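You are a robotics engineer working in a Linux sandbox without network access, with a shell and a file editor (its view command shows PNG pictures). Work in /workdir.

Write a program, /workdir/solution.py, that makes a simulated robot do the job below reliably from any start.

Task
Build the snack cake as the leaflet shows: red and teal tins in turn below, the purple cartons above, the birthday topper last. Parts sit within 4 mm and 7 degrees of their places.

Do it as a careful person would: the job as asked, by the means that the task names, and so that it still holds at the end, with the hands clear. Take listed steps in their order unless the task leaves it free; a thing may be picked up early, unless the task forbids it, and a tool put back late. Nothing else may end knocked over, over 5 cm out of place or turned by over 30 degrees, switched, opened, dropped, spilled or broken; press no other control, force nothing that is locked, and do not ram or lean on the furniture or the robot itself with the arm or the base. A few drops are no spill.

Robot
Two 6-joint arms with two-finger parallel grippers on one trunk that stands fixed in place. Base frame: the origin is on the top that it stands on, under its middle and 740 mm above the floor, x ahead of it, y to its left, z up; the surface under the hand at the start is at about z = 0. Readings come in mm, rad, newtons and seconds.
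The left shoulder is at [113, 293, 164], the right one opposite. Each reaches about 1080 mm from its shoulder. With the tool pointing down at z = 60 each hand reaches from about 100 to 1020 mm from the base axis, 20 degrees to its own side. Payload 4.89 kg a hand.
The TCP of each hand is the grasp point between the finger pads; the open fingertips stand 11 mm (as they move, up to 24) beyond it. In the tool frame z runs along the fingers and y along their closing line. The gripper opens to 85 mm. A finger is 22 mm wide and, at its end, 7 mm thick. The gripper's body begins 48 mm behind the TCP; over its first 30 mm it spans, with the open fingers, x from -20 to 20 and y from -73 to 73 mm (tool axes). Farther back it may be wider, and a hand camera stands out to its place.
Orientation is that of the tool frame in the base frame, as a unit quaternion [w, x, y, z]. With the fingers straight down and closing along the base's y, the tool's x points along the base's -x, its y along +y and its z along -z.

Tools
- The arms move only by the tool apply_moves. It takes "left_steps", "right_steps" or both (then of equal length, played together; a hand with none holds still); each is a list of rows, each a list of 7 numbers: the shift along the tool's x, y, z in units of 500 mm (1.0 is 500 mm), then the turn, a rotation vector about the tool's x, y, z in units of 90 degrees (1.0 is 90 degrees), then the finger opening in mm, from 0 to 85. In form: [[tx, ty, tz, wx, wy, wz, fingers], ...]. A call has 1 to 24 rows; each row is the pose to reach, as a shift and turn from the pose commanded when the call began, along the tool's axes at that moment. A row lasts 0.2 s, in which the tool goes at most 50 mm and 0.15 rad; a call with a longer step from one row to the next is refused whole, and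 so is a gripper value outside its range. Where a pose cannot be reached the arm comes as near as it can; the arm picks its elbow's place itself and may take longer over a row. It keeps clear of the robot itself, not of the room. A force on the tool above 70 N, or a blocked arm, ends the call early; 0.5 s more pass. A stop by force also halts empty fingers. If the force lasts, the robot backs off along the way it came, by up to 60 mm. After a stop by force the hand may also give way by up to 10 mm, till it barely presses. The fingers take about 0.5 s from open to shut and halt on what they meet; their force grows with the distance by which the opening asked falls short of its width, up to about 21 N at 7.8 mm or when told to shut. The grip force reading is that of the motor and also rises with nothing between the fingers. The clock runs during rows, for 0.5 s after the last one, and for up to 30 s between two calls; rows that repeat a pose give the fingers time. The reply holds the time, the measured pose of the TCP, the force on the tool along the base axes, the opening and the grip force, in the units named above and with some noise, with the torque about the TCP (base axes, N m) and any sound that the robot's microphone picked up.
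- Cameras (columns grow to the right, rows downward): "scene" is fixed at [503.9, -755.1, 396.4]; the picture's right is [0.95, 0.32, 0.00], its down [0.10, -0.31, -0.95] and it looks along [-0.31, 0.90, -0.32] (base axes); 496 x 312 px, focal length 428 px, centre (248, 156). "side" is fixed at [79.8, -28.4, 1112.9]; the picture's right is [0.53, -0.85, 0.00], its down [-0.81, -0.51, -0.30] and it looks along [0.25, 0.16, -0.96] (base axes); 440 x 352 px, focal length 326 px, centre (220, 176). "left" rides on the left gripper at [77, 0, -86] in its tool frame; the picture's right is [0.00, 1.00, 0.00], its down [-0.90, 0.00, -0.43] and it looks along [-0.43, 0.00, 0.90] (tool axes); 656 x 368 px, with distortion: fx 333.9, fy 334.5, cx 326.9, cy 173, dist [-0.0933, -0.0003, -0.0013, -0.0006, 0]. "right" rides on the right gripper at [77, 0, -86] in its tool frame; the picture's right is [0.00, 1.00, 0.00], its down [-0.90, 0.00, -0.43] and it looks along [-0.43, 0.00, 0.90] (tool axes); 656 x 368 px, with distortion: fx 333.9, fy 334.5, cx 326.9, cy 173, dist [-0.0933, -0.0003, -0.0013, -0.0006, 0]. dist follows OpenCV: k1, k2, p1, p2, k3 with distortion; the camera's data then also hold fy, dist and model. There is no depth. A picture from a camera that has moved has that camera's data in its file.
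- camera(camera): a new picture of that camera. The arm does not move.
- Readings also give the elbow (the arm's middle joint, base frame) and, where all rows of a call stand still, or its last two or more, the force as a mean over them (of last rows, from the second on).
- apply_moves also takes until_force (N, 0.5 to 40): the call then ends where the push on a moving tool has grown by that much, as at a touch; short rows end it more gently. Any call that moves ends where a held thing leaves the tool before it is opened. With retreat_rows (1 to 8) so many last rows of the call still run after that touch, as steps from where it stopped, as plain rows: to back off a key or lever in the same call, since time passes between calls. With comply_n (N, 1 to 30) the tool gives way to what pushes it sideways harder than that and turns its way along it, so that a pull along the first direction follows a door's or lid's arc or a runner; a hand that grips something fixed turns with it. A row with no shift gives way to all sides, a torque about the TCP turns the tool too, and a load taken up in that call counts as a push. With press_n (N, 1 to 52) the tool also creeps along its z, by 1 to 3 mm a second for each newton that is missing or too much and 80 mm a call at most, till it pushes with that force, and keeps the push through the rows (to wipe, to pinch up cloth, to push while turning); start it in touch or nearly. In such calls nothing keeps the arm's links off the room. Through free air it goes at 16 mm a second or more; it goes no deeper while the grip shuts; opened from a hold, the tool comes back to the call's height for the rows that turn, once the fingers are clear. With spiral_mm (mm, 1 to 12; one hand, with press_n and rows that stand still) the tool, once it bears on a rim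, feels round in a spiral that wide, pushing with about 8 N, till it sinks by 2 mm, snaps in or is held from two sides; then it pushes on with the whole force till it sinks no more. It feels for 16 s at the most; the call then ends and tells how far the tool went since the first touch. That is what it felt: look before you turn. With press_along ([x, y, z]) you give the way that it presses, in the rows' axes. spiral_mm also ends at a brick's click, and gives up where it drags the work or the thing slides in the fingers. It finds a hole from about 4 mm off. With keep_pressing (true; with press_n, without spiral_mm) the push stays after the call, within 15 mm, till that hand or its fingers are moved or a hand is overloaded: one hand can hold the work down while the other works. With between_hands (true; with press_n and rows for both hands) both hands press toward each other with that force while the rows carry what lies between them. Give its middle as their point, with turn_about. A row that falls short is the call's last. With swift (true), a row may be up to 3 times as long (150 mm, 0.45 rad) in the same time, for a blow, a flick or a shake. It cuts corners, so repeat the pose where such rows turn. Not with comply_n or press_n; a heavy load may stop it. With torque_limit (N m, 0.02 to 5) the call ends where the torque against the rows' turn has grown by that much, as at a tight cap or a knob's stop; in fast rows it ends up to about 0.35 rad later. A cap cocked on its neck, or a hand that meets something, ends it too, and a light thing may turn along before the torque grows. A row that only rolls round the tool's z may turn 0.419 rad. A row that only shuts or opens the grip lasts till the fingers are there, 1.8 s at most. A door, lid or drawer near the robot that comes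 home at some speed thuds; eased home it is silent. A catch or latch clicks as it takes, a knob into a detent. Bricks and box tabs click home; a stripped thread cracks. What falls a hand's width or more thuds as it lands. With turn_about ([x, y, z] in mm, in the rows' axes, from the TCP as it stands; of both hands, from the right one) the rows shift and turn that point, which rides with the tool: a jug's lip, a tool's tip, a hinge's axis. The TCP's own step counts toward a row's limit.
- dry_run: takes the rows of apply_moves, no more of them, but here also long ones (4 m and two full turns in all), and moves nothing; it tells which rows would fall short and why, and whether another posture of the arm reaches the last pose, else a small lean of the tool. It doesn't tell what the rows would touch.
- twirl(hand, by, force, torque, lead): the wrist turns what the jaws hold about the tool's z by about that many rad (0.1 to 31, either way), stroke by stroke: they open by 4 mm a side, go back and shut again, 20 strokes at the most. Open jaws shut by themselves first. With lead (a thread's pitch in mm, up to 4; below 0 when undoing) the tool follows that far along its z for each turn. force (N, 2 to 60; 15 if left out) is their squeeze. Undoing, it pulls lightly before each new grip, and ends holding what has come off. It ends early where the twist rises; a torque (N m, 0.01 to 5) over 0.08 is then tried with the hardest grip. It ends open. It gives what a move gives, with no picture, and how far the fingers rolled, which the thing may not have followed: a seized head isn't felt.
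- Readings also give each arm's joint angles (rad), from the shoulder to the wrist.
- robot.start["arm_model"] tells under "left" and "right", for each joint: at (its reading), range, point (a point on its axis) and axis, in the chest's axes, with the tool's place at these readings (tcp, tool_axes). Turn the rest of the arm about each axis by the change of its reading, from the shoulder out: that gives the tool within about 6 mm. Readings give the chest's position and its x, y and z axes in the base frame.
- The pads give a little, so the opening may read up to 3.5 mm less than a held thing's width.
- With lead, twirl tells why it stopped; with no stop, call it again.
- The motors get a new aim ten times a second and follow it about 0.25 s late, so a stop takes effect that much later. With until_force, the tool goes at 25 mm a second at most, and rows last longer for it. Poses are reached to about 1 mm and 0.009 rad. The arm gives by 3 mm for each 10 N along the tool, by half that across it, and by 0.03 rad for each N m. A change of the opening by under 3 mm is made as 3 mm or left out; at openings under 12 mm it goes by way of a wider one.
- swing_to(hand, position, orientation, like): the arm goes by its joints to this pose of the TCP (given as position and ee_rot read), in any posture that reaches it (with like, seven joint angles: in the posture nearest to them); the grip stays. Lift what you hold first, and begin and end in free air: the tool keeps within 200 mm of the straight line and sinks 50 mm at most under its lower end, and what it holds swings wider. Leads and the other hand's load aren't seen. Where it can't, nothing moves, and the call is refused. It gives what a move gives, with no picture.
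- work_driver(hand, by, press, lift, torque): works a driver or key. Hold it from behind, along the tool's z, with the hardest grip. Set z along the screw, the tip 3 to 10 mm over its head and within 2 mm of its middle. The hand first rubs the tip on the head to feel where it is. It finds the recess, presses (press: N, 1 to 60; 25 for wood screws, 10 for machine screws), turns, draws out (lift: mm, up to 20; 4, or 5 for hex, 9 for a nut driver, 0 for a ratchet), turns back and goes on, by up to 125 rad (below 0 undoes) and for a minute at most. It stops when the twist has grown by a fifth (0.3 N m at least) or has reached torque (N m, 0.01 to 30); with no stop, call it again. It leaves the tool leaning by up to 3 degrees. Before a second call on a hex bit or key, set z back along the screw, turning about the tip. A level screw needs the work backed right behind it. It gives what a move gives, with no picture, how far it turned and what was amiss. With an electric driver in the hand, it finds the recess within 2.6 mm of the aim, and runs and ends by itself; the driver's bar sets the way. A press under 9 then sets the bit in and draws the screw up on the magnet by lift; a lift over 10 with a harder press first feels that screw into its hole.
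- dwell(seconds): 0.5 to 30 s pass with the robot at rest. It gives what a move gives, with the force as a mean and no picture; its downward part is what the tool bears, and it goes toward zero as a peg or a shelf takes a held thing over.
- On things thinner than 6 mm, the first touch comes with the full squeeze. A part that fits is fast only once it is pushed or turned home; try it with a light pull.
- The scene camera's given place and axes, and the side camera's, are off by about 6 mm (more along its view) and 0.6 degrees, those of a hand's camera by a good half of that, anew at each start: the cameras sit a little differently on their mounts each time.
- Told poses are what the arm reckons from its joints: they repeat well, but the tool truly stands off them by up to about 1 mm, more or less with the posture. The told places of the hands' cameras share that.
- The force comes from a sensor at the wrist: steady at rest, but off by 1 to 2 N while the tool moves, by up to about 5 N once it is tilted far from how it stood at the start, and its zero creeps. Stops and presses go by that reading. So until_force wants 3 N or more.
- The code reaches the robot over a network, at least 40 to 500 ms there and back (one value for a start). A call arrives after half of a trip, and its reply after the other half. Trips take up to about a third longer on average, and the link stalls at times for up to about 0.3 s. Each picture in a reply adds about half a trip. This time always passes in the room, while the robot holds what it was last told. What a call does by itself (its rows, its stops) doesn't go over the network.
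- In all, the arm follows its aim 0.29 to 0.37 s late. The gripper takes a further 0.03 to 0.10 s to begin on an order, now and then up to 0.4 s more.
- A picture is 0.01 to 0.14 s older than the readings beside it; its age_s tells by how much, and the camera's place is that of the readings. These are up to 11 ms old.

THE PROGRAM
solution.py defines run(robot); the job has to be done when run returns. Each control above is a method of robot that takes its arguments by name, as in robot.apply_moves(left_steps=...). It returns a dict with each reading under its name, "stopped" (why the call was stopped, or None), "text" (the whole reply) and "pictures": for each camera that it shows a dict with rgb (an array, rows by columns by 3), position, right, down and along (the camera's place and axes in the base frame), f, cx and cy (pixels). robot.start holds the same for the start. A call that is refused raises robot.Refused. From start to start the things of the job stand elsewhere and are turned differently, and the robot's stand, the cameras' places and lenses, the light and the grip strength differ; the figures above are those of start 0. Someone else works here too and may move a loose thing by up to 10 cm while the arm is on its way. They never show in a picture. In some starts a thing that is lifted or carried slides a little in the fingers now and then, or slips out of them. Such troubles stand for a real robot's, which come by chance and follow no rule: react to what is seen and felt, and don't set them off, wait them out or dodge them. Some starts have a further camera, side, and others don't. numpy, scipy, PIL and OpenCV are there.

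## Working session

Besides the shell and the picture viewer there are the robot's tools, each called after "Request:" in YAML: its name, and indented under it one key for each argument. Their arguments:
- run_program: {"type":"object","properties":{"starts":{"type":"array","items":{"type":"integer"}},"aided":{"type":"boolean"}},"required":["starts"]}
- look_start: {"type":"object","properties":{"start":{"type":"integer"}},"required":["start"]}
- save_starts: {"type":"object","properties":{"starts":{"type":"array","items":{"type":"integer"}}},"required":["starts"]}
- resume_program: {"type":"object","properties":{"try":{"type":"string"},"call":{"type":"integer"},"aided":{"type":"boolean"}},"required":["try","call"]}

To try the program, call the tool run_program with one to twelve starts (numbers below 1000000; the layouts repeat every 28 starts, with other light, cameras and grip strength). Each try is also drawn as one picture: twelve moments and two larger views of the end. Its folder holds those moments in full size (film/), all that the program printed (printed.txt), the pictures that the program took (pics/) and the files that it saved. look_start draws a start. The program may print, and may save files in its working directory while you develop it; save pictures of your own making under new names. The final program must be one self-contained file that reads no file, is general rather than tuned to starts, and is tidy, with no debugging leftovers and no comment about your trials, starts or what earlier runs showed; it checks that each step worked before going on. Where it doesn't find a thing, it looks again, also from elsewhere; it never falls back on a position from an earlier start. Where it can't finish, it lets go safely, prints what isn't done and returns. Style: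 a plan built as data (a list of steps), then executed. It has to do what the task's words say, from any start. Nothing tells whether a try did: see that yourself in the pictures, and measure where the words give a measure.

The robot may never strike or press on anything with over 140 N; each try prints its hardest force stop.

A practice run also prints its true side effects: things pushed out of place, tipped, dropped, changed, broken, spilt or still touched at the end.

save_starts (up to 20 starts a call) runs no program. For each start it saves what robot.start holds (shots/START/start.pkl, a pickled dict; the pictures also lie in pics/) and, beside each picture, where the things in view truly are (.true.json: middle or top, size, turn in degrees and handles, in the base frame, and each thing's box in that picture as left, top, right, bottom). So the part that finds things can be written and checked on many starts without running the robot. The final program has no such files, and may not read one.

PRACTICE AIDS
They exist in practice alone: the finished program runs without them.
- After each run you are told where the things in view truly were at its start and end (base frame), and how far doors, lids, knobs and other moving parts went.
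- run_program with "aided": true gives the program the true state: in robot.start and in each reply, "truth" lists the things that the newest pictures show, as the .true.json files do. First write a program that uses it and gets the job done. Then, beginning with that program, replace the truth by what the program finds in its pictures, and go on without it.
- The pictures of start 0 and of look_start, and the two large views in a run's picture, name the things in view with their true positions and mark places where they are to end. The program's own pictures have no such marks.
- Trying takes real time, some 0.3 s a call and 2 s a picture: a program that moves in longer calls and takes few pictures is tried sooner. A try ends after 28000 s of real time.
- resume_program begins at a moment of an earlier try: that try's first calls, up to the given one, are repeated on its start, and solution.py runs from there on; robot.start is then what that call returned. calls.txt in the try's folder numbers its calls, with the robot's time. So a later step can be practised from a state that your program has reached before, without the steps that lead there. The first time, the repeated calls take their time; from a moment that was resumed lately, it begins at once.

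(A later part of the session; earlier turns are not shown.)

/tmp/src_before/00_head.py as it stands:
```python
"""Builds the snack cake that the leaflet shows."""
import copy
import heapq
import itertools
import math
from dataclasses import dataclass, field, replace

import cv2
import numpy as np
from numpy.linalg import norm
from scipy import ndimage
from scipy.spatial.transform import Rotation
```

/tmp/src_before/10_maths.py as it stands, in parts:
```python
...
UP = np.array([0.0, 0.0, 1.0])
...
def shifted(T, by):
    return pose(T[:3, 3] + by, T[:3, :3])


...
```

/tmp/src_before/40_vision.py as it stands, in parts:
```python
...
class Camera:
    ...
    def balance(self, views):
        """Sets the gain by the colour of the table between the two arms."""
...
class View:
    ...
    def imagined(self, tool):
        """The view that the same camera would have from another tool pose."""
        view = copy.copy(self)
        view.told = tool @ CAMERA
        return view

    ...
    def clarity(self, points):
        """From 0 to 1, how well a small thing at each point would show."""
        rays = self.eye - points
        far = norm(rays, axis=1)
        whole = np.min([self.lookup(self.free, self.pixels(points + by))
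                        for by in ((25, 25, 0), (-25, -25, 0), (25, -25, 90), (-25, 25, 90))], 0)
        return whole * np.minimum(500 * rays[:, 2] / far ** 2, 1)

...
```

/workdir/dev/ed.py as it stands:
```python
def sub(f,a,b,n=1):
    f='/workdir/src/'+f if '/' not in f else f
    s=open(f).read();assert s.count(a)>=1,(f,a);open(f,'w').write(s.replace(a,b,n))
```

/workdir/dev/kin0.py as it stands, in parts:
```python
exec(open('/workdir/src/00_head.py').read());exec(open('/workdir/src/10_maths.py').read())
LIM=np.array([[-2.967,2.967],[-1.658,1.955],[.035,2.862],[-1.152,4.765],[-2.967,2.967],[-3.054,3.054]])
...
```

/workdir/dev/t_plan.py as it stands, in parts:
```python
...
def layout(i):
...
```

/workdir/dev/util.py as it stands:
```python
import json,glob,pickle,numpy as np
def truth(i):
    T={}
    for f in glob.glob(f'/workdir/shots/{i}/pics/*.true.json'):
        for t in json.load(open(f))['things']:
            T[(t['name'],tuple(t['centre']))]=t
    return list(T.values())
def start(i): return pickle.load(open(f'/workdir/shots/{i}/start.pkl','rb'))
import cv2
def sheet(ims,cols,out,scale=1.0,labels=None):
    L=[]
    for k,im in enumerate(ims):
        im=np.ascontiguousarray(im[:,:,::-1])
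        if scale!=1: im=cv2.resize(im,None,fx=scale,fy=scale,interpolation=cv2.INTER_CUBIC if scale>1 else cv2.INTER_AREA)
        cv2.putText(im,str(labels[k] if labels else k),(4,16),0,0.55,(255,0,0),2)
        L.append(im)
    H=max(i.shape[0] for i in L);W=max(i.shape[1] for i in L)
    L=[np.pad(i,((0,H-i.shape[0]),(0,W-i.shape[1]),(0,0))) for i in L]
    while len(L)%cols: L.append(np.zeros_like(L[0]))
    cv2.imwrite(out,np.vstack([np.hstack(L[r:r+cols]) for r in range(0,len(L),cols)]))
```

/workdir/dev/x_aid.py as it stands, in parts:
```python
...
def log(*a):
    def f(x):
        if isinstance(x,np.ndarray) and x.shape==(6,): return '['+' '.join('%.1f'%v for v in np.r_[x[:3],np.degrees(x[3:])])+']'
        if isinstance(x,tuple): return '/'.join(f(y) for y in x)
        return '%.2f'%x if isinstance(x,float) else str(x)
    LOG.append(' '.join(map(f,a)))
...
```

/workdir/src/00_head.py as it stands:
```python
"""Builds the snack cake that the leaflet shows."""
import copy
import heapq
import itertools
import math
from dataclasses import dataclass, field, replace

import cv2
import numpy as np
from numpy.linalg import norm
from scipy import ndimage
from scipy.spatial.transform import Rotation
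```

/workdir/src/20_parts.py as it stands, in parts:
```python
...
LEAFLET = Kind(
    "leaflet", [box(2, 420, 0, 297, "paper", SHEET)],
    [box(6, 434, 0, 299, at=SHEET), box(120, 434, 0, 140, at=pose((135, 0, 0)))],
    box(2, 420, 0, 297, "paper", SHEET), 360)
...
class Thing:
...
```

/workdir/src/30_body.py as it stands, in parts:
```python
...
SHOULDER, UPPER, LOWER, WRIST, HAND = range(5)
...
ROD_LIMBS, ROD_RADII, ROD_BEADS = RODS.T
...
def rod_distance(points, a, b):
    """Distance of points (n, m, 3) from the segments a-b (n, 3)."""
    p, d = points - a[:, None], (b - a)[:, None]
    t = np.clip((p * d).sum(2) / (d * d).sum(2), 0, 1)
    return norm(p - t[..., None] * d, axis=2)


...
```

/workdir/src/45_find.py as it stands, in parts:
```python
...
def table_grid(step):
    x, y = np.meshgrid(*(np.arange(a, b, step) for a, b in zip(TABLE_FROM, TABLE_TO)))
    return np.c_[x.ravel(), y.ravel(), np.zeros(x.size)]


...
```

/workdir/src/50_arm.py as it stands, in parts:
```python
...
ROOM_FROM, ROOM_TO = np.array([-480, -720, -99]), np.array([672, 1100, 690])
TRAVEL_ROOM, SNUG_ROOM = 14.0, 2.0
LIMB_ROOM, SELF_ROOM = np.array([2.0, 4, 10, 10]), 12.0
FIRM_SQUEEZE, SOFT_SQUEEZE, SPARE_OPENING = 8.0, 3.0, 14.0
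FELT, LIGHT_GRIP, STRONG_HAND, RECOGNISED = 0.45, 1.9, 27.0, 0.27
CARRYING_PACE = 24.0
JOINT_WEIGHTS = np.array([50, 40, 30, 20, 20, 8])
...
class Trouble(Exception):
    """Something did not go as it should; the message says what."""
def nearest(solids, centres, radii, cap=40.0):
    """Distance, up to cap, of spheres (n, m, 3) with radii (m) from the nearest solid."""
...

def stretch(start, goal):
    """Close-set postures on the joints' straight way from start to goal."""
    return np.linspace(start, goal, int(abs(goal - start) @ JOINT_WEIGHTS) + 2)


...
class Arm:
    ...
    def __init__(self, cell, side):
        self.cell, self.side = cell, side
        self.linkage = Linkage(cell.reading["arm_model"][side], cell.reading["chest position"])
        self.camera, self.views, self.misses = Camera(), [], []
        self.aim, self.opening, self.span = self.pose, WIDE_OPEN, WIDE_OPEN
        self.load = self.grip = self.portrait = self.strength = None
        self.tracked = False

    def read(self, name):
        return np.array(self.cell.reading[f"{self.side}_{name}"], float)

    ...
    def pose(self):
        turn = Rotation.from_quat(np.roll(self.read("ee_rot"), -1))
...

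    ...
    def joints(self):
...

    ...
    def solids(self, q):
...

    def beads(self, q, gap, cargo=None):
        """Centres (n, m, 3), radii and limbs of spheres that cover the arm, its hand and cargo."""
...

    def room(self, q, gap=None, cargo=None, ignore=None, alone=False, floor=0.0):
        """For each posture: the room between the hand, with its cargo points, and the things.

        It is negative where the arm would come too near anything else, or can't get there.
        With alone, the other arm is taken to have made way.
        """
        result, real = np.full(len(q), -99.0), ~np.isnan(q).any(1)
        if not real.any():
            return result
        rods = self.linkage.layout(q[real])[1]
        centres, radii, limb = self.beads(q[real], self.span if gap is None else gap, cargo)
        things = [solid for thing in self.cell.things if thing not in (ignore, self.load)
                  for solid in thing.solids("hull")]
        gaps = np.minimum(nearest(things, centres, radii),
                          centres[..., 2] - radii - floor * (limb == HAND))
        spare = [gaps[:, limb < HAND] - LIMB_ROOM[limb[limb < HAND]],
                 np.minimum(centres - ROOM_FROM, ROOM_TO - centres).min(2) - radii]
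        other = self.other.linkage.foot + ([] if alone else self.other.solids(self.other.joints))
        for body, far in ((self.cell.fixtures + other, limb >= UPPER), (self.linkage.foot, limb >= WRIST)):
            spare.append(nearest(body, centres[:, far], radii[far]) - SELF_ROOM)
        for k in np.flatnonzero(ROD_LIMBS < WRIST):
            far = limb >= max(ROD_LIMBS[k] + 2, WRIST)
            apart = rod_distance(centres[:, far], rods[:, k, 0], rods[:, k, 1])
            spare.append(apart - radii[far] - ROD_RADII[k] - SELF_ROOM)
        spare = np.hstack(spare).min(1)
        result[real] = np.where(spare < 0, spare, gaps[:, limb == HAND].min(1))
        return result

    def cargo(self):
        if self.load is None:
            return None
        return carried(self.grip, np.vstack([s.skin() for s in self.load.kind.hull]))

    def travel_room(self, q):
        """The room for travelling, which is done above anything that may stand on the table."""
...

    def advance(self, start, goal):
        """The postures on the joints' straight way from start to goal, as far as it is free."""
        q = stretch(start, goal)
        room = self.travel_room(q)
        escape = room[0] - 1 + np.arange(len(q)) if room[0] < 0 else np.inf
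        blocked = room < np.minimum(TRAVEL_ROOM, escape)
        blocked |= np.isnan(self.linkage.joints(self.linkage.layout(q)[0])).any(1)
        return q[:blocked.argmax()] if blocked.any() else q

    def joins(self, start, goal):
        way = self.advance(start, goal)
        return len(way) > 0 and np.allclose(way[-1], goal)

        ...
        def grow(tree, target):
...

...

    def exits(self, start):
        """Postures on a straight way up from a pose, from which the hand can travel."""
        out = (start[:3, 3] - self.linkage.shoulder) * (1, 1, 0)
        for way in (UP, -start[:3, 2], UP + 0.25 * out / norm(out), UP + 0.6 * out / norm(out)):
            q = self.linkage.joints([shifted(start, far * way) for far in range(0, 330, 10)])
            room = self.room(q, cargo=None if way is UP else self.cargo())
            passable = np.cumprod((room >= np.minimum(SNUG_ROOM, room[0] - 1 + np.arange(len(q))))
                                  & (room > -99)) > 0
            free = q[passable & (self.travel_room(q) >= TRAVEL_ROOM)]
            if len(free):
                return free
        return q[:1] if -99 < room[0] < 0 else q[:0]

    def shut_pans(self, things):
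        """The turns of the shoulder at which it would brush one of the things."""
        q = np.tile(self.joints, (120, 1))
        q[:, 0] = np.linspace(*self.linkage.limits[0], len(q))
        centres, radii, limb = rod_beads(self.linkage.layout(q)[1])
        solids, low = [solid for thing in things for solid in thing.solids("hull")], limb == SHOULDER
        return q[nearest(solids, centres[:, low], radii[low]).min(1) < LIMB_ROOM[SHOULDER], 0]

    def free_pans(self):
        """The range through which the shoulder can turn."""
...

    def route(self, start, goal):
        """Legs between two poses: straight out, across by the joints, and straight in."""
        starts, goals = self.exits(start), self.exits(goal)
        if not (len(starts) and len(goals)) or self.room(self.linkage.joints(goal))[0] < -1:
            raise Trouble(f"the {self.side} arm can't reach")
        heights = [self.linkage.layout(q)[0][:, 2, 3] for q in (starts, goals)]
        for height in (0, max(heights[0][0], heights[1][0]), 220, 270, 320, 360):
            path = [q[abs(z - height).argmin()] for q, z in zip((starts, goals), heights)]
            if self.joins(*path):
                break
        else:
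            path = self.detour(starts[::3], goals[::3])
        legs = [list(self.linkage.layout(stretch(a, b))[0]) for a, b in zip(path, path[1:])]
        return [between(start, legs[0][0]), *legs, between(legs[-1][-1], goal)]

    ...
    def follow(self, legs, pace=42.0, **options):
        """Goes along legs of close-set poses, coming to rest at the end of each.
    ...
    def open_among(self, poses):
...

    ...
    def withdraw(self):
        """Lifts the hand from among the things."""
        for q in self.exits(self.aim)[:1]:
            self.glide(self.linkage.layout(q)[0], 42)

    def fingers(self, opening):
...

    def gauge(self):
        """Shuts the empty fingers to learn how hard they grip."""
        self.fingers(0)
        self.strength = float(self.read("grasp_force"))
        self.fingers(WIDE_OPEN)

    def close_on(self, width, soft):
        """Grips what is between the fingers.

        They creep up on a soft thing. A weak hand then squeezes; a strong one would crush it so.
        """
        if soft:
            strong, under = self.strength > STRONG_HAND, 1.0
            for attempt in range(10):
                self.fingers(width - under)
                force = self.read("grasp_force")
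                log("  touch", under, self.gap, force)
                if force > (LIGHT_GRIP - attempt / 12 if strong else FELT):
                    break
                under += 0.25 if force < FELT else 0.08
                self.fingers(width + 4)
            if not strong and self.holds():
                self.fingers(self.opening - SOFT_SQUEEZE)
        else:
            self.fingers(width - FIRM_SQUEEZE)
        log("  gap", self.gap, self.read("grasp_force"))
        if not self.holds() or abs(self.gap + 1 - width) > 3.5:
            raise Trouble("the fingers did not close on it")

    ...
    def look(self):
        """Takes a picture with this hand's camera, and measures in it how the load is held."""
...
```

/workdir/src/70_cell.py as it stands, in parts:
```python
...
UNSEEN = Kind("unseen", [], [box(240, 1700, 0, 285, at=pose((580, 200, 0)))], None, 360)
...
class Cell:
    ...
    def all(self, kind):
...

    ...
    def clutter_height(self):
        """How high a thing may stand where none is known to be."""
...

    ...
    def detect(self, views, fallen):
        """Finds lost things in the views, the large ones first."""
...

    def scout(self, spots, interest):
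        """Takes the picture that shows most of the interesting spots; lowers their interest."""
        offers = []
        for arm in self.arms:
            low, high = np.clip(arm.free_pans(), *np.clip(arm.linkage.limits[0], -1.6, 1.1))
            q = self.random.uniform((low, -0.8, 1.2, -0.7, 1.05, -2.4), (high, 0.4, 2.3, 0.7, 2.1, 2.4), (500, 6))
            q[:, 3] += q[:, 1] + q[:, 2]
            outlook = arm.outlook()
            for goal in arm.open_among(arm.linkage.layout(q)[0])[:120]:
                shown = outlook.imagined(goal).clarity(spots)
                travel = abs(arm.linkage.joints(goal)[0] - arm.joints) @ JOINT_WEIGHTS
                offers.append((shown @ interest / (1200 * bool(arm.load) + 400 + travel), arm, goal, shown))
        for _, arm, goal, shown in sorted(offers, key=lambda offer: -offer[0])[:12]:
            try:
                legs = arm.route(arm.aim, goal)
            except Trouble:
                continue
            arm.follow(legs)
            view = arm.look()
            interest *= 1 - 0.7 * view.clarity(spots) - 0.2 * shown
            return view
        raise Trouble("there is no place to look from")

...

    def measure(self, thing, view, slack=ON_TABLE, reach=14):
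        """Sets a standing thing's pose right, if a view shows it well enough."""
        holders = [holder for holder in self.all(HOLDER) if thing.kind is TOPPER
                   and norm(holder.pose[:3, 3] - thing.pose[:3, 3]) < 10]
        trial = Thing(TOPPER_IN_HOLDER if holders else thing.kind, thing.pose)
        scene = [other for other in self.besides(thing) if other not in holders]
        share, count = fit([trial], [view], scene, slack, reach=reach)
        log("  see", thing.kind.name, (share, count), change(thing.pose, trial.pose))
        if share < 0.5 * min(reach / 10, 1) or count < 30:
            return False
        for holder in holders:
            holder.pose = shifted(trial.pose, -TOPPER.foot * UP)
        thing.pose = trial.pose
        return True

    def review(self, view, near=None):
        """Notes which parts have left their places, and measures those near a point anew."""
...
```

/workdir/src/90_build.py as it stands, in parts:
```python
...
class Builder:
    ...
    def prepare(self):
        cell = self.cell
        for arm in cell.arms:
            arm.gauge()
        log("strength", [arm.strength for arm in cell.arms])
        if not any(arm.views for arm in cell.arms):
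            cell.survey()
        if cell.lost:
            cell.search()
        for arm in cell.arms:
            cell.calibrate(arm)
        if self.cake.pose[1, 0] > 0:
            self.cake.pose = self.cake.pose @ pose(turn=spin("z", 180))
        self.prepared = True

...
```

```bash
cd /workdir; grep -h "TROUBLE" runs/*/log.txt | sed 's/#[0-9]*//g' | cut -c1-110 | sort | uniq -c | sort -rn | head -30; grep -l "left the tool\|leaves the tool\|slipped\|lost" runs/*/log.txt; cat dev/t_plan.py; cat dev/t_seat.py
```

```text
     29 TROUBLE the fingers did not close on it
     17 TROUBLE the left arm was stopped: stopped in row 5 (left hand): the force on the tool changed by as much as wa
     10 TROUBLE no arm can bring the topper to its place
      7 TROUBLE there is no place to look from
      7 TROUBLE can't find the leaflet
      6 TROUBLE the right arm fell short
      5 TROUBLE the part is not between the fingers
      5 TROUBLE no arm can bring the teal tin to its place
      5 TROUBLE can't find the cake 
      4 TROUBLE the carton does not go into its place
      2 TROUBLE the teal tin does not sit right
      2 TROUBLE the teal tin did not stay in its place 
      2 TROUBLE the right arm can't reach
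      2 TROUBLE the red tin has slipped
      2 TROUBLE the red tin does not go into its place
      2 TROUBLE the part is not between the fingers 
      1 TROUBLE the topper does not sit right
      1 TROUBLE the top tier has slipped
      1 TROUBLE the teal tin does not go into its place
      1 TROUBLE the right arm was stopped: stopped in row 4 (right hand): the held thing left the tool; the commanded 
      1 TROUBLE the red tin does not sit right
      1 TROUBLE the pillar does not go into its place
      1 TROUBLE the left arm was stopped: stopped in row 3 (left hand): the arm was blocked; the commanded pose is now
      1 TROUBLE the left arm was stopped: stopped in row 13 (left hand): the held thing left the tool; the commanded p
      1 TROUBLE the left arm was stopped: stopped in row 12 (left hand): the arm was blocked; the commanded pose is no
      1 TROUBLE the left arm fell short
      1 TROUBLE the hand met something on its way down
      1 TROUBLE the carton has slipped
      1 TROUBLE the cake has been moved 
      1 TROUBLE no arm can bring the middle tier to its place 
runs/014_start57/log.txt
runs/038_start1/log.txt
runs/038_start3/log.txt
runs/040_start10/log.txt
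runs/040_start5/log.txt
runs/044_start8/log.txt
from load import *
import load
exec(open('why.py').read())
class Fake:
    class Refused(Exception): pass
    def __init__(s,i):
        s.start=start(i);s.r=dict(s.start);s.n=0;s.rows=0
    def dry_run(s,**kw): return {'text':'every row'}
    def apply_moves(s,**kw):
        for a in s.cell.arms:
            rows=kw.get(a.side+'_steps')
            if rows is None: continue
            r=np.array(rows[-1]);T=a.pose@nudged(pose(),np.r_[r[:3]*500,r[3:6]*np.pi/2]);q=a.linkage.joints(T)[0];s.n+=1;s.rows+=len(rows)
            P=[pose()]+[nudged(pose(),np.r_[np.array(x[:3])*500,np.array(x[3:6])*np.pi/2]) for x in rows]
            for A,B in zip(P,P[1:]): d=change(A,B);assert norm(d[:3])<=50 and norm(d[3:])<=.15,d
            s.r={**s.r,a.side+'_position':T[:3,3],a.side+'_ee_rot':np.roll(Rotation.from_matrix(T[:3,:3]).as_quat(),1),a.side+'_joint angles':np.insert(q,2,0),a.side+'_finger_gap':r[6],'stopped':None}
        return s.r
OUT=[]
def log(*a):
    if a[0]=='==': OUT.append(f"{a[1][:3]}{'' if a[2] else '>'}{a[3][0].upper()}{a[5]:.0f}/{a[4]:.0f}")
    elif a[0]=='noway': OUT.append(f'(-{a[2][0]}{a[3]:.0f}{str(a[4])[-5:]})')
    elif a[0] in('TROUBLE','no look'): OUT.append(f'[{a[1]}]')
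load.print=lambda *a:None;load.log=log;load.fit=lambda *a,**k:(1.0,100);load.MAX_SETBACKS=4
def look(self):
    v=self.outlook().imagined(self.aim);v.tool=self.aim;self.tracked=True
    if self.load: self.load.pose=self.aim@self.grip
    return v
Arm.look=look;Cell.review=lambda *a:None;Arm.close_on=lambda s,w,soft:s.fingers(w);Arm.holds=lambda s:bool(s.load);Arm.gauge=lambda s:None;load.Portrait=lambda *a:None
def layout(i):
    T=things_of(truth(i));one=lambda k:next(t for t in T if t.kind is k);b=one(BOARD)
    if i==9: T.append(Thing(CARTON,pose((148,241,0),spin('z',89))))
    if not any(t.kind is HOLDER for t in T): T.append(Thing(HOLDER,shifted(one(TOPPER).pose,-5*UP)))
    if not any(t.kind is LEAFLET for t in T):
        pts=np.vstack([x.skin() for t in T for x in t.solids('hull')])
        for dx,dy in itertools.product((505,535),(0,-30,30,-60,60,-100,100,-150,150,-300)):
            L=Thing(LEAFLET,pose((dx,b.pose[1,3]+dy,0)))
            if min(x.distance(pts).min() for x in L.solids('hull'))>15: break
        T.append(L)
    return T
def builder(i):
    r=Fake(i);B=Builder(r,make_plan());c=r.cell=B.cell;T=layout(i);c.things+=T;c.lost=[];B.cake=next(t for t in T if t.kind is BOARD);c.survey=lambda:None;return B
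if __name__=='__main__':
  for i in map(int,sys.argv[1:]):
    B=builder(i);t0=time.time();OUT.clear()
    try: B.build()
    except Trouble as e: OUT.append('RAISED '+str(e))
    sys.stdout.write("");__import__("builtins").print(i,'OK' if not B.open_steps() else 'FAIL',*OUT,f'{time.time()-t0:.0f}s',B.cell.robot.rows,flush=True)
from load import *
import re,collections
R=collections.defaultdict(list);S=collections.defaultdict(list)
TIGHT=np.array([.7,.7,.5,.015,.015,.05])
for d in sorted(glob.glob('/workdir/runs/04[04]_*')):
    V=views_of(d);txt=open(d+'/log.txt').read();done=[]
    for blk in txt.split('\n== ')[1:]:
        name=blk.split(' True')[0].split(' False')[0]
        m=re.search(r'see '+name+r' ([\d.]+)/(\d+)',blk)
        if m: S[name[-3:]].append((float(m[1]),int(m[2])))
        m=re.search(r'#(\d+)\n  placed ([^\n]*)',blk)
        if not m: continue
        v=V[int(m[1])];cake=next(t for t in v.things if t.kind is BOARD);t=min((t for t in v.things if t.kind.name==name),key=lambda t:norm(t.pose[:2,3]-cake.pose[:2,3]))
        scene=v.things+[Thing(k,cake.pose@T) for k,T in done];seat=t.pose;row=[]
        for by in ([0]*6,[0,0,-6,0,0,0],[0,0,-10,0,0,0],[0,0,0,.12,0,0],[0,0,0,0,.12,0],[5,0,0,0,0,0]):
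            t.pose=s0=nudged(seat,np.array(by,float));sh,n=fit([t],[v],scene,TIGHT,reach=5);o=change(s0,t.pose);row.append((sh,n,o[2],lean(inverse(s0)@t.pose),norm(o[:2])))
        R[name[-3:] if 'tier' not in name else name].append((d.split('start')[1]+':'+m[1],row))
        if 'TROUBLE' not in blk: done.append((t.kind,inverse(cake.pose)@seat))
for k,r in R.items():
    A=np.array([x[1] for x in r]);print(k,len(r),'count',np.percentile(A[:,0,1],[0,50]),'true share',np.percentile(A[:,0,0],[0,10,50]),'max z,lean,xy',abs(A[:,0,2:]).max(0))
    for j in range(1,6): print('   wrong',j,np.percentile(A[:,j,0],[50,90,100]),'z,lean,xy med',np.median(abs(A[:,j,2:]),0))
    print('   low',[(x[0],round(x[1][0][0],2)) for x in r if x[1][0][0]<.6])
for k,s in S.items(): s=np.array(s);print(k,len(s),np.sort(s[:,0])[:8],np.sort(s[:,1])[:6])
```

```bash
cd /workdir; for r in 014_start57 038_start1 038_start3 040_start10 040_start5 044_start8; do echo "## $r"; grep -B7 -A8 -m1 "left the tool\|slipped" runs/$r/log.txt | cut -c1-130; done 2>&1 | head -110; cat dev/load.py dev/shw.py
```

```text
## 014_start57
pillar 28 1.1:30.0/17.7 0.9:30.0/17.4 2.3:30.0/17.6 1.2:44.1/0.1
pillar 27 1.3:30.0/18.1 0.9:30.0/17.9 2.4:30.0/17.8 1.1:44.1/0.0
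pillar 26 1.3:30.0/17.5 1.0:30.0/17.7 2.3:30.0/17.2 1.1:44.1/0.1
== 56 41 21 1.1:41.6/0.8 1.2:41.6/1.2 1.1:41.2/2.4 1.2:41.6/0.8 1.1:41.6/0.6 1.1:41.2/1.5 1.1:41.6/1.3 1.1:41.6/0.3 1.2:41.2/1.4 1
== 56 40.50 50 1.2:41.2/1.2 1.1:41.6/0.9 1.1:41.2/2.1 1.2:41.2/0.7 1.1:41.2/1.8 1.1:41.2/1.8 1.2:41.2/1.7 1.1:41.6/1.0 1.2:41.2/1.
== 45 41 2 1.2:41.6/0.5(1.5:45.1/0.1) <1.2:41.6/0.2[] 0.9:41.6/0.1 0.9:41.6/0.1>
== 45 40.50 50 1.1:41.2/2.0 0.9:41.2/2.4 1.1:41.6/1.0 1.2:41.2/2.1(1.5:45.1/0.1) 1.2:41.2/3.1 0.9:41.6/0.8 1.2:41.2/2.4(1.5:45.1/0
== 70 40.50 41 1.1:41.6/0.9 1.2:41.2/2.6 1.3:41.2/2.2 1.1:41.6/1.2 1.2:41.2/1.7 1.1:41.2/2.7 1.1:41.6/1.5 1.2:41.2/2.1 1.1:41.2/3.
== 56 39.50 50 1.1:41.2/5.3 1.1:41.2/3.2 1.2:41.2/3.7 1.1:41.6/3.8 1.1:41.6/3.0 1.2:41.6/3.2 1.1:41.6/3.0 1.1:41.6/2.8 1.2:41.6/3.
## 038_start1
  see teal tin 0.00/0 [0.0 0.0 0.0 0.0 0.0 0.0]
  touch 1.00 41.50 1.2
  gap 40.30 7.5 #75
  gripped 0.42/92 [0.0 0.1 -0.0 0.0 0.0 0.0] 0.29
  load 0.69 [0.6 0.4 1.1 -0.2 0.7 -0.0] 7.6 #76
  cake 0.78/888 [0.8 -0.4 -0.6 0.0 0.0 0.1]
  load 0.39 [-1.3 0.4 1.1 -0.2 -0.3 -0.3] 7.8 #77
TROUBLE the red tin has slipped
  load 0.78 [1.3 0.2 -0.6 -0.2 0.5 -0.1] 8.2 #78
  load 0.74 [-1.0 0.3 0.3 -0.1 -0.4 -0.2] 7.6 #79
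  stop 0 stopped in row 8 (left hand): the force on the tool changed by as much as was asked; the c
  load 0.75 [0.2 0.2 -0.2 -0.1 0.3 -0.1] 7.0 #80
  down [-0.8 -0.2 0.1 0.1 -0.1 -0.1] #81
  see red tin 0.79/131 [-0.5 -1.4 -0.2 0.0 0.0 0.0]
  see teal tin 0.56/151 [-1.1 -0.3 -0.2 0.0 0.0 0.0]
== red tin True left 3.10 0.00 439.30 #82
## 038_start3
  see top tier 0.90/352 [-0.2 -0.4 -0.2 0.0 0.0 -0.3]
  gap 26.00 42.5 #121
  gripped 0.87/256 [0.0 -0.1 -0.0 0.0 0.0 0.5] 0.49
  load 0.42 [-1.0 -0.1 2.5 0.4 1.1 0.6] 41.8 #122
  cake 0.73/785 [1.5 0.8 -0.5 0.0 0.0 0.4]
  base 0.82/237 [-0.1 -0.2 -0.1 -0.0 -0.0 -0.1]
  load 0.39 [1.2 -0.1 -3.2 0.5 -2.1 0.5] 42.1 #123
TROUBLE the top tier has slipped
  load 0.56 [0.4 -0.4 -1.6 0.5 -1.2 0.5] 42.3 #124
  load 0.63 [0.3 0.1 -0.3 -0.0 0.1 0.2] 42.3 #125
  stop 0 stopped in row 9 (right hand): the force on the tool changed by as much as was asked; the 
  load 0.73 [0.1 0.0 -0.2 0.0 0.0 0.2] 41.8 #126
  down [0.4 0.1 0.9 -0.0 -0.0 -0.4] #127
  see top tier 0.53/199 [0.4 0.4 0.4 0.0 0.0 1.7]
== top tier True left 6.41 0.00 746.50 #128
  see top tier 1.00/224 [-1.8 -0.1 0.4 0.0 0.0 -1.0] #129
## 040_start10
  see carton 0.89/88 [0.1 -3.5 -0.0 0.0 0.0 0.9]
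  see middle tier 0.98/655 [0.8 1.3 -0.3 0.0 0.0 0.1] #71
  see carton 1.00/62 [0.7 -0.6 -0.0 0.0 0.0 -0.3]
  see middle tier 0.84/771 [0.5 -0.0 -0.2 0.0 0.0 0.1]
  gap 26.00 31.8 #72
  see middle tier 0.84/741 [-0.0 0.1 -0.0 0.0 0.0 -0.0]
  gripped [217.92 -23.15  -0.53] -7.93
TROUBLE the left arm was stopped: stopped in row 13 (left hand): the held thing left the tool; the commanded pose is now the measu
  load 0.01 [0.0 0.0 0.0 0.0 0.0 0.0] 0.1 #73
  load 0.04 [0.0 0.0 0.0 0.0 0.0 0.0] 0.1 #74
  load -0.00 [0.0 0.0 0.0 0.0 0.0 0.0] 0.1 #75
  down [0.9 0.6 -2.4 -0.0 -0.2 -0.1] #76
  see middle tier 0.02/725 [-7.0 -4.8 -0.0 0.0 0.0 11.2]
gone middle tier [510. 460.   0.]
TROUBLE no arm can bring the middle tier to its place #77
find middle tier 1.00 None None #78
## 040_start5
  placed 0.86/88 [0.0 -0.2 -1.8 0.6 -0.2 -0.5]
== top tier True right 6.21 0.00 587.00 #107
  see top tier 0.84/210 [0.2 1.5 0.6 0.0 0.0 -0.6] #108
  see top tier 0.95/343 [0.1 0.3 0.2 0.0 0.0 -0.2]
  gap 25.90 21.1 #109
  see top tier 0.88/236 [-0.2 0.0 0.0 0.0 0.0 0.0]
  gripped [ 369.3  -412.9     0.87] 55.27
TROUBLE the right arm was stopped: stopped in row 4 (right hand): the held thing left the tool; the commanded pose is now the meas
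find top tier 1.78 [ 367.02 -415.62    0.02] 0.00
== top tier True right 6.21 0.00 608.00 #111
  see top tier 0.86/209 [1.1 0.7 0.6 0.0 0.0 -2.0] #112
  see top tier 0.96/339 [-0.2 0.3 0.1 0.0 0.0 0.3]
  gap 25.90 21.4 #113
  see top tier 0.91/242 [-0.1 0.0 0.0 0.0 0.0 -0.0]
  gripped [ 367.32 -415.36    0.72] -34.53
  load 0.75 [-0.5 0.1 9.5 0.2 0.2 0.1] 6.7 #114
## 044_start8
  load 0.33 [3.5 0.2 -1.7 -0.2 4.9 -0.1] 2.0 #60
  cake 0.78/1186 [0.1 0.1 0.2 0.0 0.0 0.0]
  load 0.30 [0.0 0.0 0.0 0.0 0.0 0.0] 1.7 #61
  cake 0.61/1433 [0.2 -0.0 -0.1 0.0 0.0 0.1]
  load 0.05 [0.0 0.0 0.0 0.0 0.0 0.0] 1.8 #62
  in [1.0 0.9 -1.1 0.0 -0.4 -0.1] [ 0.8 -0.9  2.8]
  load 0.02 [0.0 0.0 0.0 0.0 0.0 0.0] 2.2 #63
TROUBLE the red tin has slipped
  load -0.04 [0.0 0.0 0.0 0.0 0.0 0.0] 1.3 #64
  load -0.05 [0.0 0.0 0.0 0.0 0.0 0.0] 1.6 #65
  load -0.04 [0.0 0.0 0.0 0.0 0.0 0.0] 1.6 #66
  down [0.2 1.4 -3.2 -0.1 -0.1 -0.0] #67
  see red tin 0.86/171 [-1.8 6.4 0.2 0.0 0.0 -0.0]
  see topper 0.86/88 [0.4 1.3 0.0 0.0 0.0 -0.1]
== red tin True left 3.19 0.00 406.00 #68
  see red tin 0.76/225 [0.1 -0.2 0.4 0.0 0.0 0.0]
import glob,pickle,time,sys,os
for _f in sorted(glob.glob('/workdir/src/[0-9]*.py')): exec(compile(open(_f).read(),_f,'exec'))
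sys.path.insert(0,'/workdir/dev')
from util import truth,start,sheet
np.set_printoptions(precision=2,suppress=True,linewidth=170)
NAMES={'round cake board':BOARD,'square pillar':PILLAR,'red wafer roll tin':RED_TIN,'teal wafer roll tin':TEAL_TIN,'middle tier':MIDDLE_TIER,'plum drop carton':CARTON,'top tier':TOP_TIER,'birthday topper':TOPPER,'topper holder':HOLDER,'leaflet':LEAFLET}
def things_of(tr):
    out=[]
    for t in tr:
        k=NAMES.get(t['name'])
        if k is None: continue
        T=pose((*t['centre'][:2],5 if k is TOPPER else 0),spin('z',t.get('yaw',0)))
        if k is LEAFLET: T=T@pose(turn=spin('z',90))@pose((-96.5,0,0))
        out.append(Thing(k,T))
    return out
def overlay(v,things,scene,z=3,crop=True):
    im=cv2.resize(v.rgb,None,fx=z,fy=z,interpolation=cv2.INTER_CUBIC);im[cv2.resize(v.free,None,fx=z,fy=z)==0]//=2;Q=[]
    for t in things:
        p,a,ti=v.edges(t,scene)
        if not len(p): continue
        o,f=peaks(v.profiles(p,a,ti,2),2);q=((v.pixels(p)+.5)*z).astype(int);Q.append(q)
        for x,g in zip(q,f&(abs(o)<1)): cv2.circle(im,x,1,(0,255,0) if g else (255,0,255),-1)
    if crop and Q:
        q=np.vstack(Q);a=np.maximum(q.min(0)-20,0);b=q.max(0)+20;im=im[a[1]:b[1],a[0]:b[0]]
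    return im
KINDS={k.name:k for k in list(NAMES.values())+[STAND,UNSEEN]};KINDS["cake"]=BOARD
def views_of(run):
    d=glob.glob(f'/workdir/runs/{run:03d}_*')[0] if isinstance(run,int) else run
    out=[]
    for r in pickle.load(open(d+'/views.pkl','rb')):
        v=View.__new__(View);v.__dict__.update({k:r[k] for k in('side','told','rgb','focal','centre','dist')});v.tool=v.told@inverse(CAMERA)
        v.free=np.unpackbits(r['free']).reshape(v.rgb.shape[:2]);v.camera=Camera(r['mount'],r['gain']);v.things=[Thing(KINDS[n],T) for n,T,h in r['things']];v.load=next((t for t,x in zip(v.things,r['things']) if x[2]),None);out.append(v)
    return out
from load import *
# usage: shw.py RUN_start idx... ; contact sheet of hand views
V=views_of('/workdir/runs/'+sys.argv[1]);L=[]
for a in sys.argv[2:]:
    L+=list(range(int(a.split('-')[0]),int(a.split('-')[-1])+1))
sheet([V[k].rgb for k in L],3 if len(L)>4 else 2,'/tmp/a.png',1 if len(L)<=12 else .66,L)
```

```bash
cd /workdir; ls runs/040_start10 runs/040_start10/film | head -40; tail -12 runs/040_start10/log.txt | cut -c1-150; tail -5 runs/040_start10/calls.txt | cut -c1-200; cat dev/why.py
```

```text
runs/040_start10:
calls.txt
film
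film.png
log.txt
pics
printed.txt
solution.py
views.pkl

runs/040_start10/film:
00_0s.png
01_27s.png
02_71s.png
03_93s.png
04_115s.png
05_148s.png
06_197s.png
07_253s.png
08_315s.png
09_390s.png
10_517s.png
11_624s.png
find middle tier 1.00 None None
find topper 1.09 [351.27 467.78   4.96] 0.00 #92
find middle tier 1.00 None None #93 #94
find middle tier 1.00 None None #95 #96 #97
find middle tier 1.00 None None #98 #99 #100 #101
find middle tier 1.00 None None #102 #103 #104 #105
find middle tier 1.00 None None
TROUBLE can't find the middle tier #106
find middle tier 1.00 None None #107
find middle tier 1.00 None None
TROUBLE the left arm was stopped: stopped in row 12 (left hand): the arm was blocked; the commanded pose is now the measured one
END ['middle tier', 'carton', 'carton', 'carton', 'carton', 'top tier', 'topper'] 623.50
285 612.0 s apply_moves
286 614.5 s apply_moves
287 617.1 s apply_moves
288 622.2 s apply_moves
289 623.5 s apply_moves
def parts(self,q,gap=None,cargo=None):
    tools,rods=self.linkage.layout(q);centres,radii,limb=rod_beads(rods);hand=hand_beads(self.span if gap is None else gap)
    if cargo is not None: hand=np.vstack([hand,np.c_[cargo,np.zeros(len(cargo))]])
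    centres=np.hstack([centres,carried(tools[0],hand[:,:3])[None]]);radii=np.r_[radii,hand[:,3]];limb=np.r_[limb,np.full(len(hand),HAND)];R=np.r_[LIMB_ROOM,0][limb];c={}
    def add(n,v,m=slice(None)): c[f'{n}-{limb[m][v.argmin()]}']=min(v.min(),c.get(f'{n}-{limb[m][v.argmin()]}',99))
    for t in self.cell.things:
        if t is not self.load: add(t.kind.name,nearest(t.solids('hull'),centres,radii)[0]-R)
    add('room',np.minimum(centres-ROOM_FROM,ROOM_TO-centres).min(2)[0]-radii)
    for n,b,f in(('mast',self.cell.fixtures,UPPER),('other',self.other.solids(self.other.joints)+self.other.linkage.foot,UPPER),('foot',self.linkage.foot,WRIST)): m=limb>=f;add(n,nearest(b,centres[:,m],radii[m])[0]-SELF_ROOM,m)
    for k in np.flatnonzero(ROD_LIMBS<WRIST): m=limb>=max(ROD_LIMBS[k]+2,WRIST);add(f'self{k}',rod_distance(centres[:,m],rods[:,k,0],rods[:,k,1])[0]-radii[m]-ROD_RADII[k]-SELF_ROOM,m)
    return c
def why(self,T,gap=None,cargo=None):
    q=self.linkage.joints(T)
    if np.isnan(q).any(): return 'noIK'
    c=parts(self,q,gap,cargo);k=min(c,key=c.get);return f'{k}:{c[k]:.0f}'
```

View /workdir/runs/040_start10/film.png

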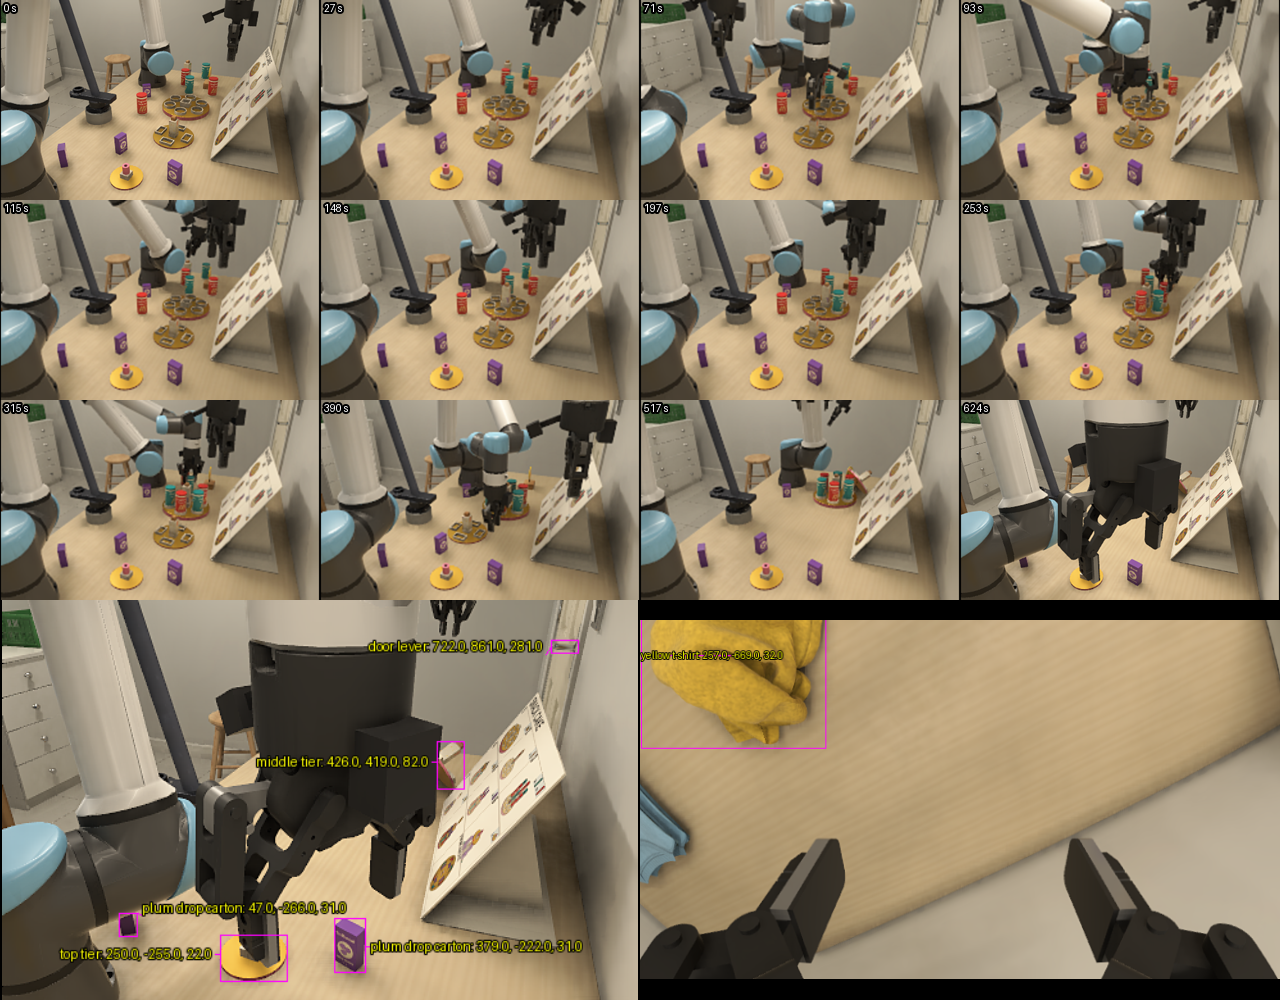

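```bash
cd /workdir/dev; cp -r ../src /tmp/src_bak_045; cat > r.py <<'EOF'
from ed import sub
import re
f='/workdir/src/50_arm.py';s=open(f).read()
a=s.index('    def room(self, q, gap=None');b=s.index('    def cargo(self):')
s=s[:a]+'''    def margins(self, q, gap=None, cargo=None, ignore=None, alone=False, floor=0.0):
        """For each posture, four measures of room.

        They are: from the hand with its cargo points to the things, and to the floor; what the
        links have to spare from the things, and the whole arm from the robot and the walls.
        With alone, the other arm is taken to have made way.
        """
        result, real = np.full((len(q), 4), NO_POSTURE), ~np.isnan(q).any(1)
        if not real.any():
            return result
        rods = self.linkage.layout(q[real])[1]
        centres, radii, limb = self.beads(q[real], self.span if gap is None else gap, cargo)
        things = [solid for thing in self.cell.things if thing not in (ignore, self.load)
                  for solid in thing.solids("hull")]
        gaps, heights, hand = nearest(things, centres, radii), centres[..., 2] - radii, limb == HAND
        links = np.minimum(gaps, heights)[:, ~hand] - LIMB_ROOM[limb[~hand]]
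        spare = [np.minimum(centres - ROOM_FROM, ROOM_TO - centres).min(2) - radii]
        other = self.other.linkage.foot + ([] if alone else self.other.solids(self.other.joints))
        for body, far in ((self.cell.fixtures + other, limb >= UPPER), (self.linkage.foot, limb >= WRIST)):
            spare.append(nearest(body, centres[:, far], radii[far]) - SELF_ROOM)
        for k in np.flatnonzero(ROD_LIMBS < WRIST):
            far = limb >= max(ROD_LIMBS[k] + 2, WRIST)
            apart = rod_distance(centres[:, far], rods[:, k, 0], rods[:, k, 1])
            spare.append(apart - radii[far] - ROD_RADII[k] - SELF_ROOM)
        result[real] = np.c_[gaps[:, hand].min(1), heights[:, hand].min(1) - floor,
                             links.min(1), np.hstack(spare).min(1)]
        return result

    def room(self, q, *details, **named):
        """The hand's room in each posture; negative where the rest of the arm has none."""
        hand, rest = self.margins(q, *details, **named).reshape(-1, 2, 2).min(2).T
        return np.where(rest < 0, rest, hand)

'''+s[b:]
a=s.index('    def advance(self, start, goal):');b=s.index('    def joins(')
s=s[:a]+'''    def advance(self, start, goal):
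        """The postures on the joints' straight way from start to goal, as far as it is free."""
        q = stretch(start, goal)
        margins = self.margins(q, cargo=self.cargo(), floor=self.cell.clutter_height())
        margins[np.isnan(self.linkage.joints(self.linkage.layout(q)[0])).any(1)] = NO_POSTURE
        return q[:passable(margins, TRAVEL_ROOM)]

'''+s[b:]
a=s.index('    def exits(self, start):');b=s.index('    def shut_pans(')
s=s[:a]+'''    def exits(self, start, cramped=False):
        """Postures on a straight way up from a pose, from which the hand can travel.

        With cramped, if there are none, the highest one in which it is free of the things.
        """
        out, highest = (start[:3, 3] - self.linkage.shoulder) * (1, 1, 0), np.zeros((0, 6))
        for way in (UP, -start[:3, 2], UP + 0.25 * out / norm(out), UP + 0.6 * out / norm(out)):
            q = self.linkage.joints([shifted(start, far * way) for far in range(0, 330, 10)])
            q = q[:passable(self.margins(q, cargo=None if way is UP else self.cargo()), SNUG_ROOM)]
            free = q[self.travel_room(q) >= TRAVEL_ROOM]
            if len(free):
                return free
            if cramped and not len(highest):
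                highest = q[self.margins(q, cargo=self.cargo())[:, 0] >= SNUG_ROOM][-1:]
        return highest

'''+s[b:]
open(f,'w').write(s)
sub('50_arm.py','starts, goals = self.exits(start), self.exits(goal)','starts, goals = self.exits(start, True), self.exits(goal)')
sub('50_arm.py','for q in self.exits(self.aim)[:1]:','for q in self.exits(self.aim, True)[:1]:')
sub('50_arm.py','''def stretch(start, goal):''','''def passable(margins, room):
    """How many postures in a row can be passed; a margin that begins too small has to grow."""
    needed = np.minimum((room, room, 0, 0), margins[:1] - 1 + np.arange(len(margins))[:, None])
    blocked = ((margins < needed) | (margins == NO_POSTURE)).any(1)
    return blocked.argmax() if blocked.any() else len(margins)


def stretch(start, goal):''')
sub('50_arm.py','TRAVEL_ROOM, SNUG_ROOM = 14.0, 2.0','TRAVEL_ROOM, SNUG_ROOM, NO_POSTURE = 14.0, 2.0, -999.0')
# light grip for all soft parts
s=open(f).read()
a=s.index('    def gauge(self):');b=s.index('        log("  gap"')
s=s[:a]+'''    def close_on(self, width, soft):
        """Grips what is between the fingers; they creep up on a soft thing, not to dent it."""
        under = 1.0 if soft else FIRM_SQUEEZE
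        self.fingers(width - under)
        for attempt in range(12 * soft):
            force = self.read("grasp_force")
            log("  touch", under, self.gap, force)
            if force > LIGHT_GRIP - attempt / 12:
                break
            under += 0.25 if force < FELT else 0.08
            self.fingers(width + 4)
            self.fingers(width - under)
'''+s[b:]
open(f,'w').write(s)
sub('50_arm.py','FIRM_SQUEEZE, SOFT_SQUEEZE, SPARE_OPENING = 8.0, 3.0, 14.0','FIRM_SQUEEZE, SPARE_OPENING = 8.0, 14.0')
sub('50_arm.py','FELT, LIGHT_GRIP, STRONG_HAND, RECOGNISED = 0.45, 1.9, 27.0, 0.27','FELT, LIGHT_GRIP, RECOGNISED = 0.45, 1.9, 0.27')
sub('50_arm.py','self.load = self.grip = self.portrait = self.strength = None','self.load = self.grip = self.portrait = None')
sub('90_build.py','''        for arm in cell.arms:
            arm.gauge()
        log("strength", [arm.strength for arm in cell.arms])
''','')
EOF
python r.py; grep -h "touch" ../runs/04[04]_*/log.txt | awk '{print $2}' | sort | uniq -c; for d in ../runs/044_*; do echo $d $(grep -h strength $d/log.txt | cut -c1-30) $(grep -h -A0 "touch" $d/log.txt | head -14 | awk '{printf "%s:%s ",$2,$4}'); done
```

```text
    161 1.00
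     24 1.08
     18 1.16
      3 1.24
     25 1.25
      3 1.32
      2 1.33
      9 1.50
      9 1.75
      9 2.00
      9 2.25
      8 2.50
      8 2.75
      8 3.00
      8 3.25
../runs/044_start11 strength [23.7, 23.2] #0 #1 #2 1.00:1.0 : 1.00:0.6 : 1.00:0.1 1.25:1.3 : 1.00:1.6 : 1.00:0.5 : 1.00:0.1 1.25:1.0 :
../runs/044_start12 strength [16.1, 18.6] #0 #1 #2 1.00:1.5 : 1.00:1.3 : 1.00:0.7 : 1.00:1.0 : 1.00:1.2 : 1.00:0.4 1.25:1.5 : 1.00:1.0
../runs/044_start14 strength [19.4, 19.6] #0 #1 #2 1.00:1.3 : 1.00:0.8 : 1.00:0.5 : 1.00:1.2 : 1.00:1.9 : 1.00:1.6 : 1.00:0.9 :
../runs/044_start15 strength [26.7, 31.5] #0 #1 #2 1.00:2.8 : 1.00:1.1 1.08:1.8 1.16:0.6 1.24:0.7 1.32:2.2 : 1.00:0.4 1.25:1.6 : 1.00:0.8 1.08:0.6 1.16:2.0
../runs/044_start16 strength [25.1, 29.7] #0 #1 #2 1.00:2.1 : 1.00:1.6 : 1.00:1.6 : 1.00:0.0 1.25:2.1 : 1.00:0.7 : 1.00:1.5 : 1.00:0.9
../runs/044_start18 strength [19.2, 20.0] #0 #1 #2 1.00:0.9 : 1.00:1.8 : 1.00:1.6 : 1.00:1.2 : 1.00:1.9 : 1.00:0.8 : 1.00:1.8 :
../runs/044_start19 strength [23.5, 22.9] #0 #1 #2 1.00:1.7 : 1.00:1.4 : 1.00:0.5 : 1.00:0.7 : 1.00:0.3 1.25:2.0 : 1.00:1.4 : 1.00:1.1
../runs/044_start2 strength [26.5, 31.8] #0 #1 #2 1.00:1.1 : 1.00:0.7 : 1.00:1.3 : 1.00:0.8 : 1.00:1.0 : 1.00:0.9 : 1.00:1.2 1.08:0.2
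../runs/044_start6 strength [17.8, 17.5] #0 #1 #2 1.00:1.3 : 1.00:0.1 1.25:1.1 : 1.00:0.4 1.25:1.1 : 1.00:1.3 : 1.00:0.6 : 1.00:0.3 1.25:1.8
../runs/044_start7 strength [16.2, 15.7] #0 #1 #2 1.00:0.8 : 1.00:0.6 : 1.00:1.8 : 1.00:0.5 : 1.00:2.0 : 1.00:0.1 1.25:1.0 : 1.00:0.4
../runs/044_start8 strength [36.8, 36.4] #0 #1 #2 1.00:2.5 : 1.00:0.9 1.08:0.8 1.16:2.4 : 1.00:1.8 1.08:1.1 1.16:2.4 : 1.00:1.6 1.08:0.8 1.16:1.7 1.24:1.3
../runs/044_start9 strength [21.2, 24.0] #0 #1 #2 strength [23.7, 20.7] #7 strength [24.3, 22.6] #12 strength [22.4, 23.6] #16 strength [22.3, 24.0] #28 strength [21.7, 24.0] #30 strength [23.2, 23.9] #34
```

```bash
cd /workdir/dev; cat > r.py <<'EOF'
from ed import sub
f='/workdir/src/70_cell.py';s=open(f).read()
a=s.index('    def scout(');b=s.index('    def measure(')
s=s[:a]+'''    def scout(self, spots, interest, leeway=9.0):
        """Takes the picture that shows most of the interesting spots; lowers their interest.

        leeway: by how much a shoulder may turn for it.
        """
        offers = []
        for arm in self.arms:
            now = arm.joints[0]
            low, high = np.clip(np.clip(arm.free_pans(), -1.6, 1.1), now - leeway, now + leeway)
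            q = self.random.uniform((low, -0.8, 1.2, -0.7, 1.05, -2.4), (high, 0.4, 2.3, 0.7, 2.1, 2.4), (500, 6))
            q[:, 3] += q[:, 1] + q[:, 2]
            outlook, own = arm.outlook(), []
            for goal in arm.open_among(arm.linkage.layout(q)[0])[:120]:
                shown = outlook.imagined(goal).clarity(spots)
                travel = abs(arm.linkage.joints(goal)[0] - arm.joints) @ JOINT_WEIGHTS
                own.append((shown @ interest / (1200 * bool(arm.load) + 400 + travel), arm, goal, shown))
            offers += heapq.nlargest(6, own, key=lambda offer: offer[0])
        for _, arm, goal, shown in sorted(offers, key=lambda offer: -offer[0]):
            try:
                legs = arm.route(arm.aim, goal)
            except Trouble:
                continue
            arm.follow(legs)
            view = arm.look()
            interest *= 1 - 0.7 * view.clarity(spots) - 0.2 * shown
            return view
        raise Trouble("there is no place to look from")

    @contextmanager
    def wary(self):
        """Keeps the shoulders put and the hands off the far side, while the table is unknown."""
        unseen, limits = Thing(UNSEEN, pose()), [arm.linkage.limits.copy() for arm in self.arms]
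        self.things.append(unseen)
        for arm in self.arms:
            arm.linkage.limits[0] = arm.joints[0] + (-0.1, 0.1)
        try:
            yield
        finally:
            self.things.remove(unseen)
            for arm, saved in zip(self.arms, limits):
                arm.linkage.limits = saved

    def survey(self):
        """The first look round."""
        spots, views = table_grid(25), []
        hands = np.mean([arm.aim[:3, 3] for arm in self.arms], 0) * (0.5, 1, 0)
        interest = np.exp(-(norm((spots - hands) * (1.5, 1, 0), axis=1) / 700) ** 2)
        for count in (8, 3, 3):
            with self.wary():
                views += [self.scout(spots, interest, 0.005) for _ in range(count)]
            for arm in self.arms:
                arm.camera.balance(arm.views or [arm.look()])
            self.detect(views, False)
            if not self.lost:
                break

    def search(self):
        """Looks for the lost things, first where they last were and then all over the table."""
        spots, views, self.witnesses = table_grid(25), self.witnesses, []
        interest = np.full(len(spots), 0.01)
        for thing in self.lost:
            if thing.pose is not None:
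                interest += 1 / (1 + (norm((spots - thing.pose[:3, 3])[:, :2], axis=1) / 130) ** 4)
        for count in (1, 1, 2, 3, 4, 4):
            with nullcontext() if self.all(LEAFLET) else self.wary():
                views += [self.scout(spots, interest) for _ in range(count)]
            for view in views[-count:]:
                self.review(view)
            self.detect(views[-8:], True)
            if not self.lost:
                return
        raise Trouble("can't find the " + " or the ".join(thing.kind.name for thing in self.lost))

'''+s[b:]
open(f,'w').write(s)
sub('00_head.py','from dataclasses','from contextlib import contextmanager, nullcontext\nfrom dataclasses')
EOF
python r.py; grep -n "UNSEEN\|unseen" ../src/*.py | head -20
```

```text
../src/70_cell.py:4:UNSEEN = Kind("unseen", [], [box(240, 1700, 0, 285, at=pose((580, 200, 0)))], None, 360)
../src/70_cell.py:88:        unseen, limits = Thing(UNSEEN, pose()), [arm.linkage.limits.copy() for arm in self.arms]
../src/70_cell.py:89:        self.things.append(unseen)
../src/70_cell.py:95:            self.things.remove(unseen)
```

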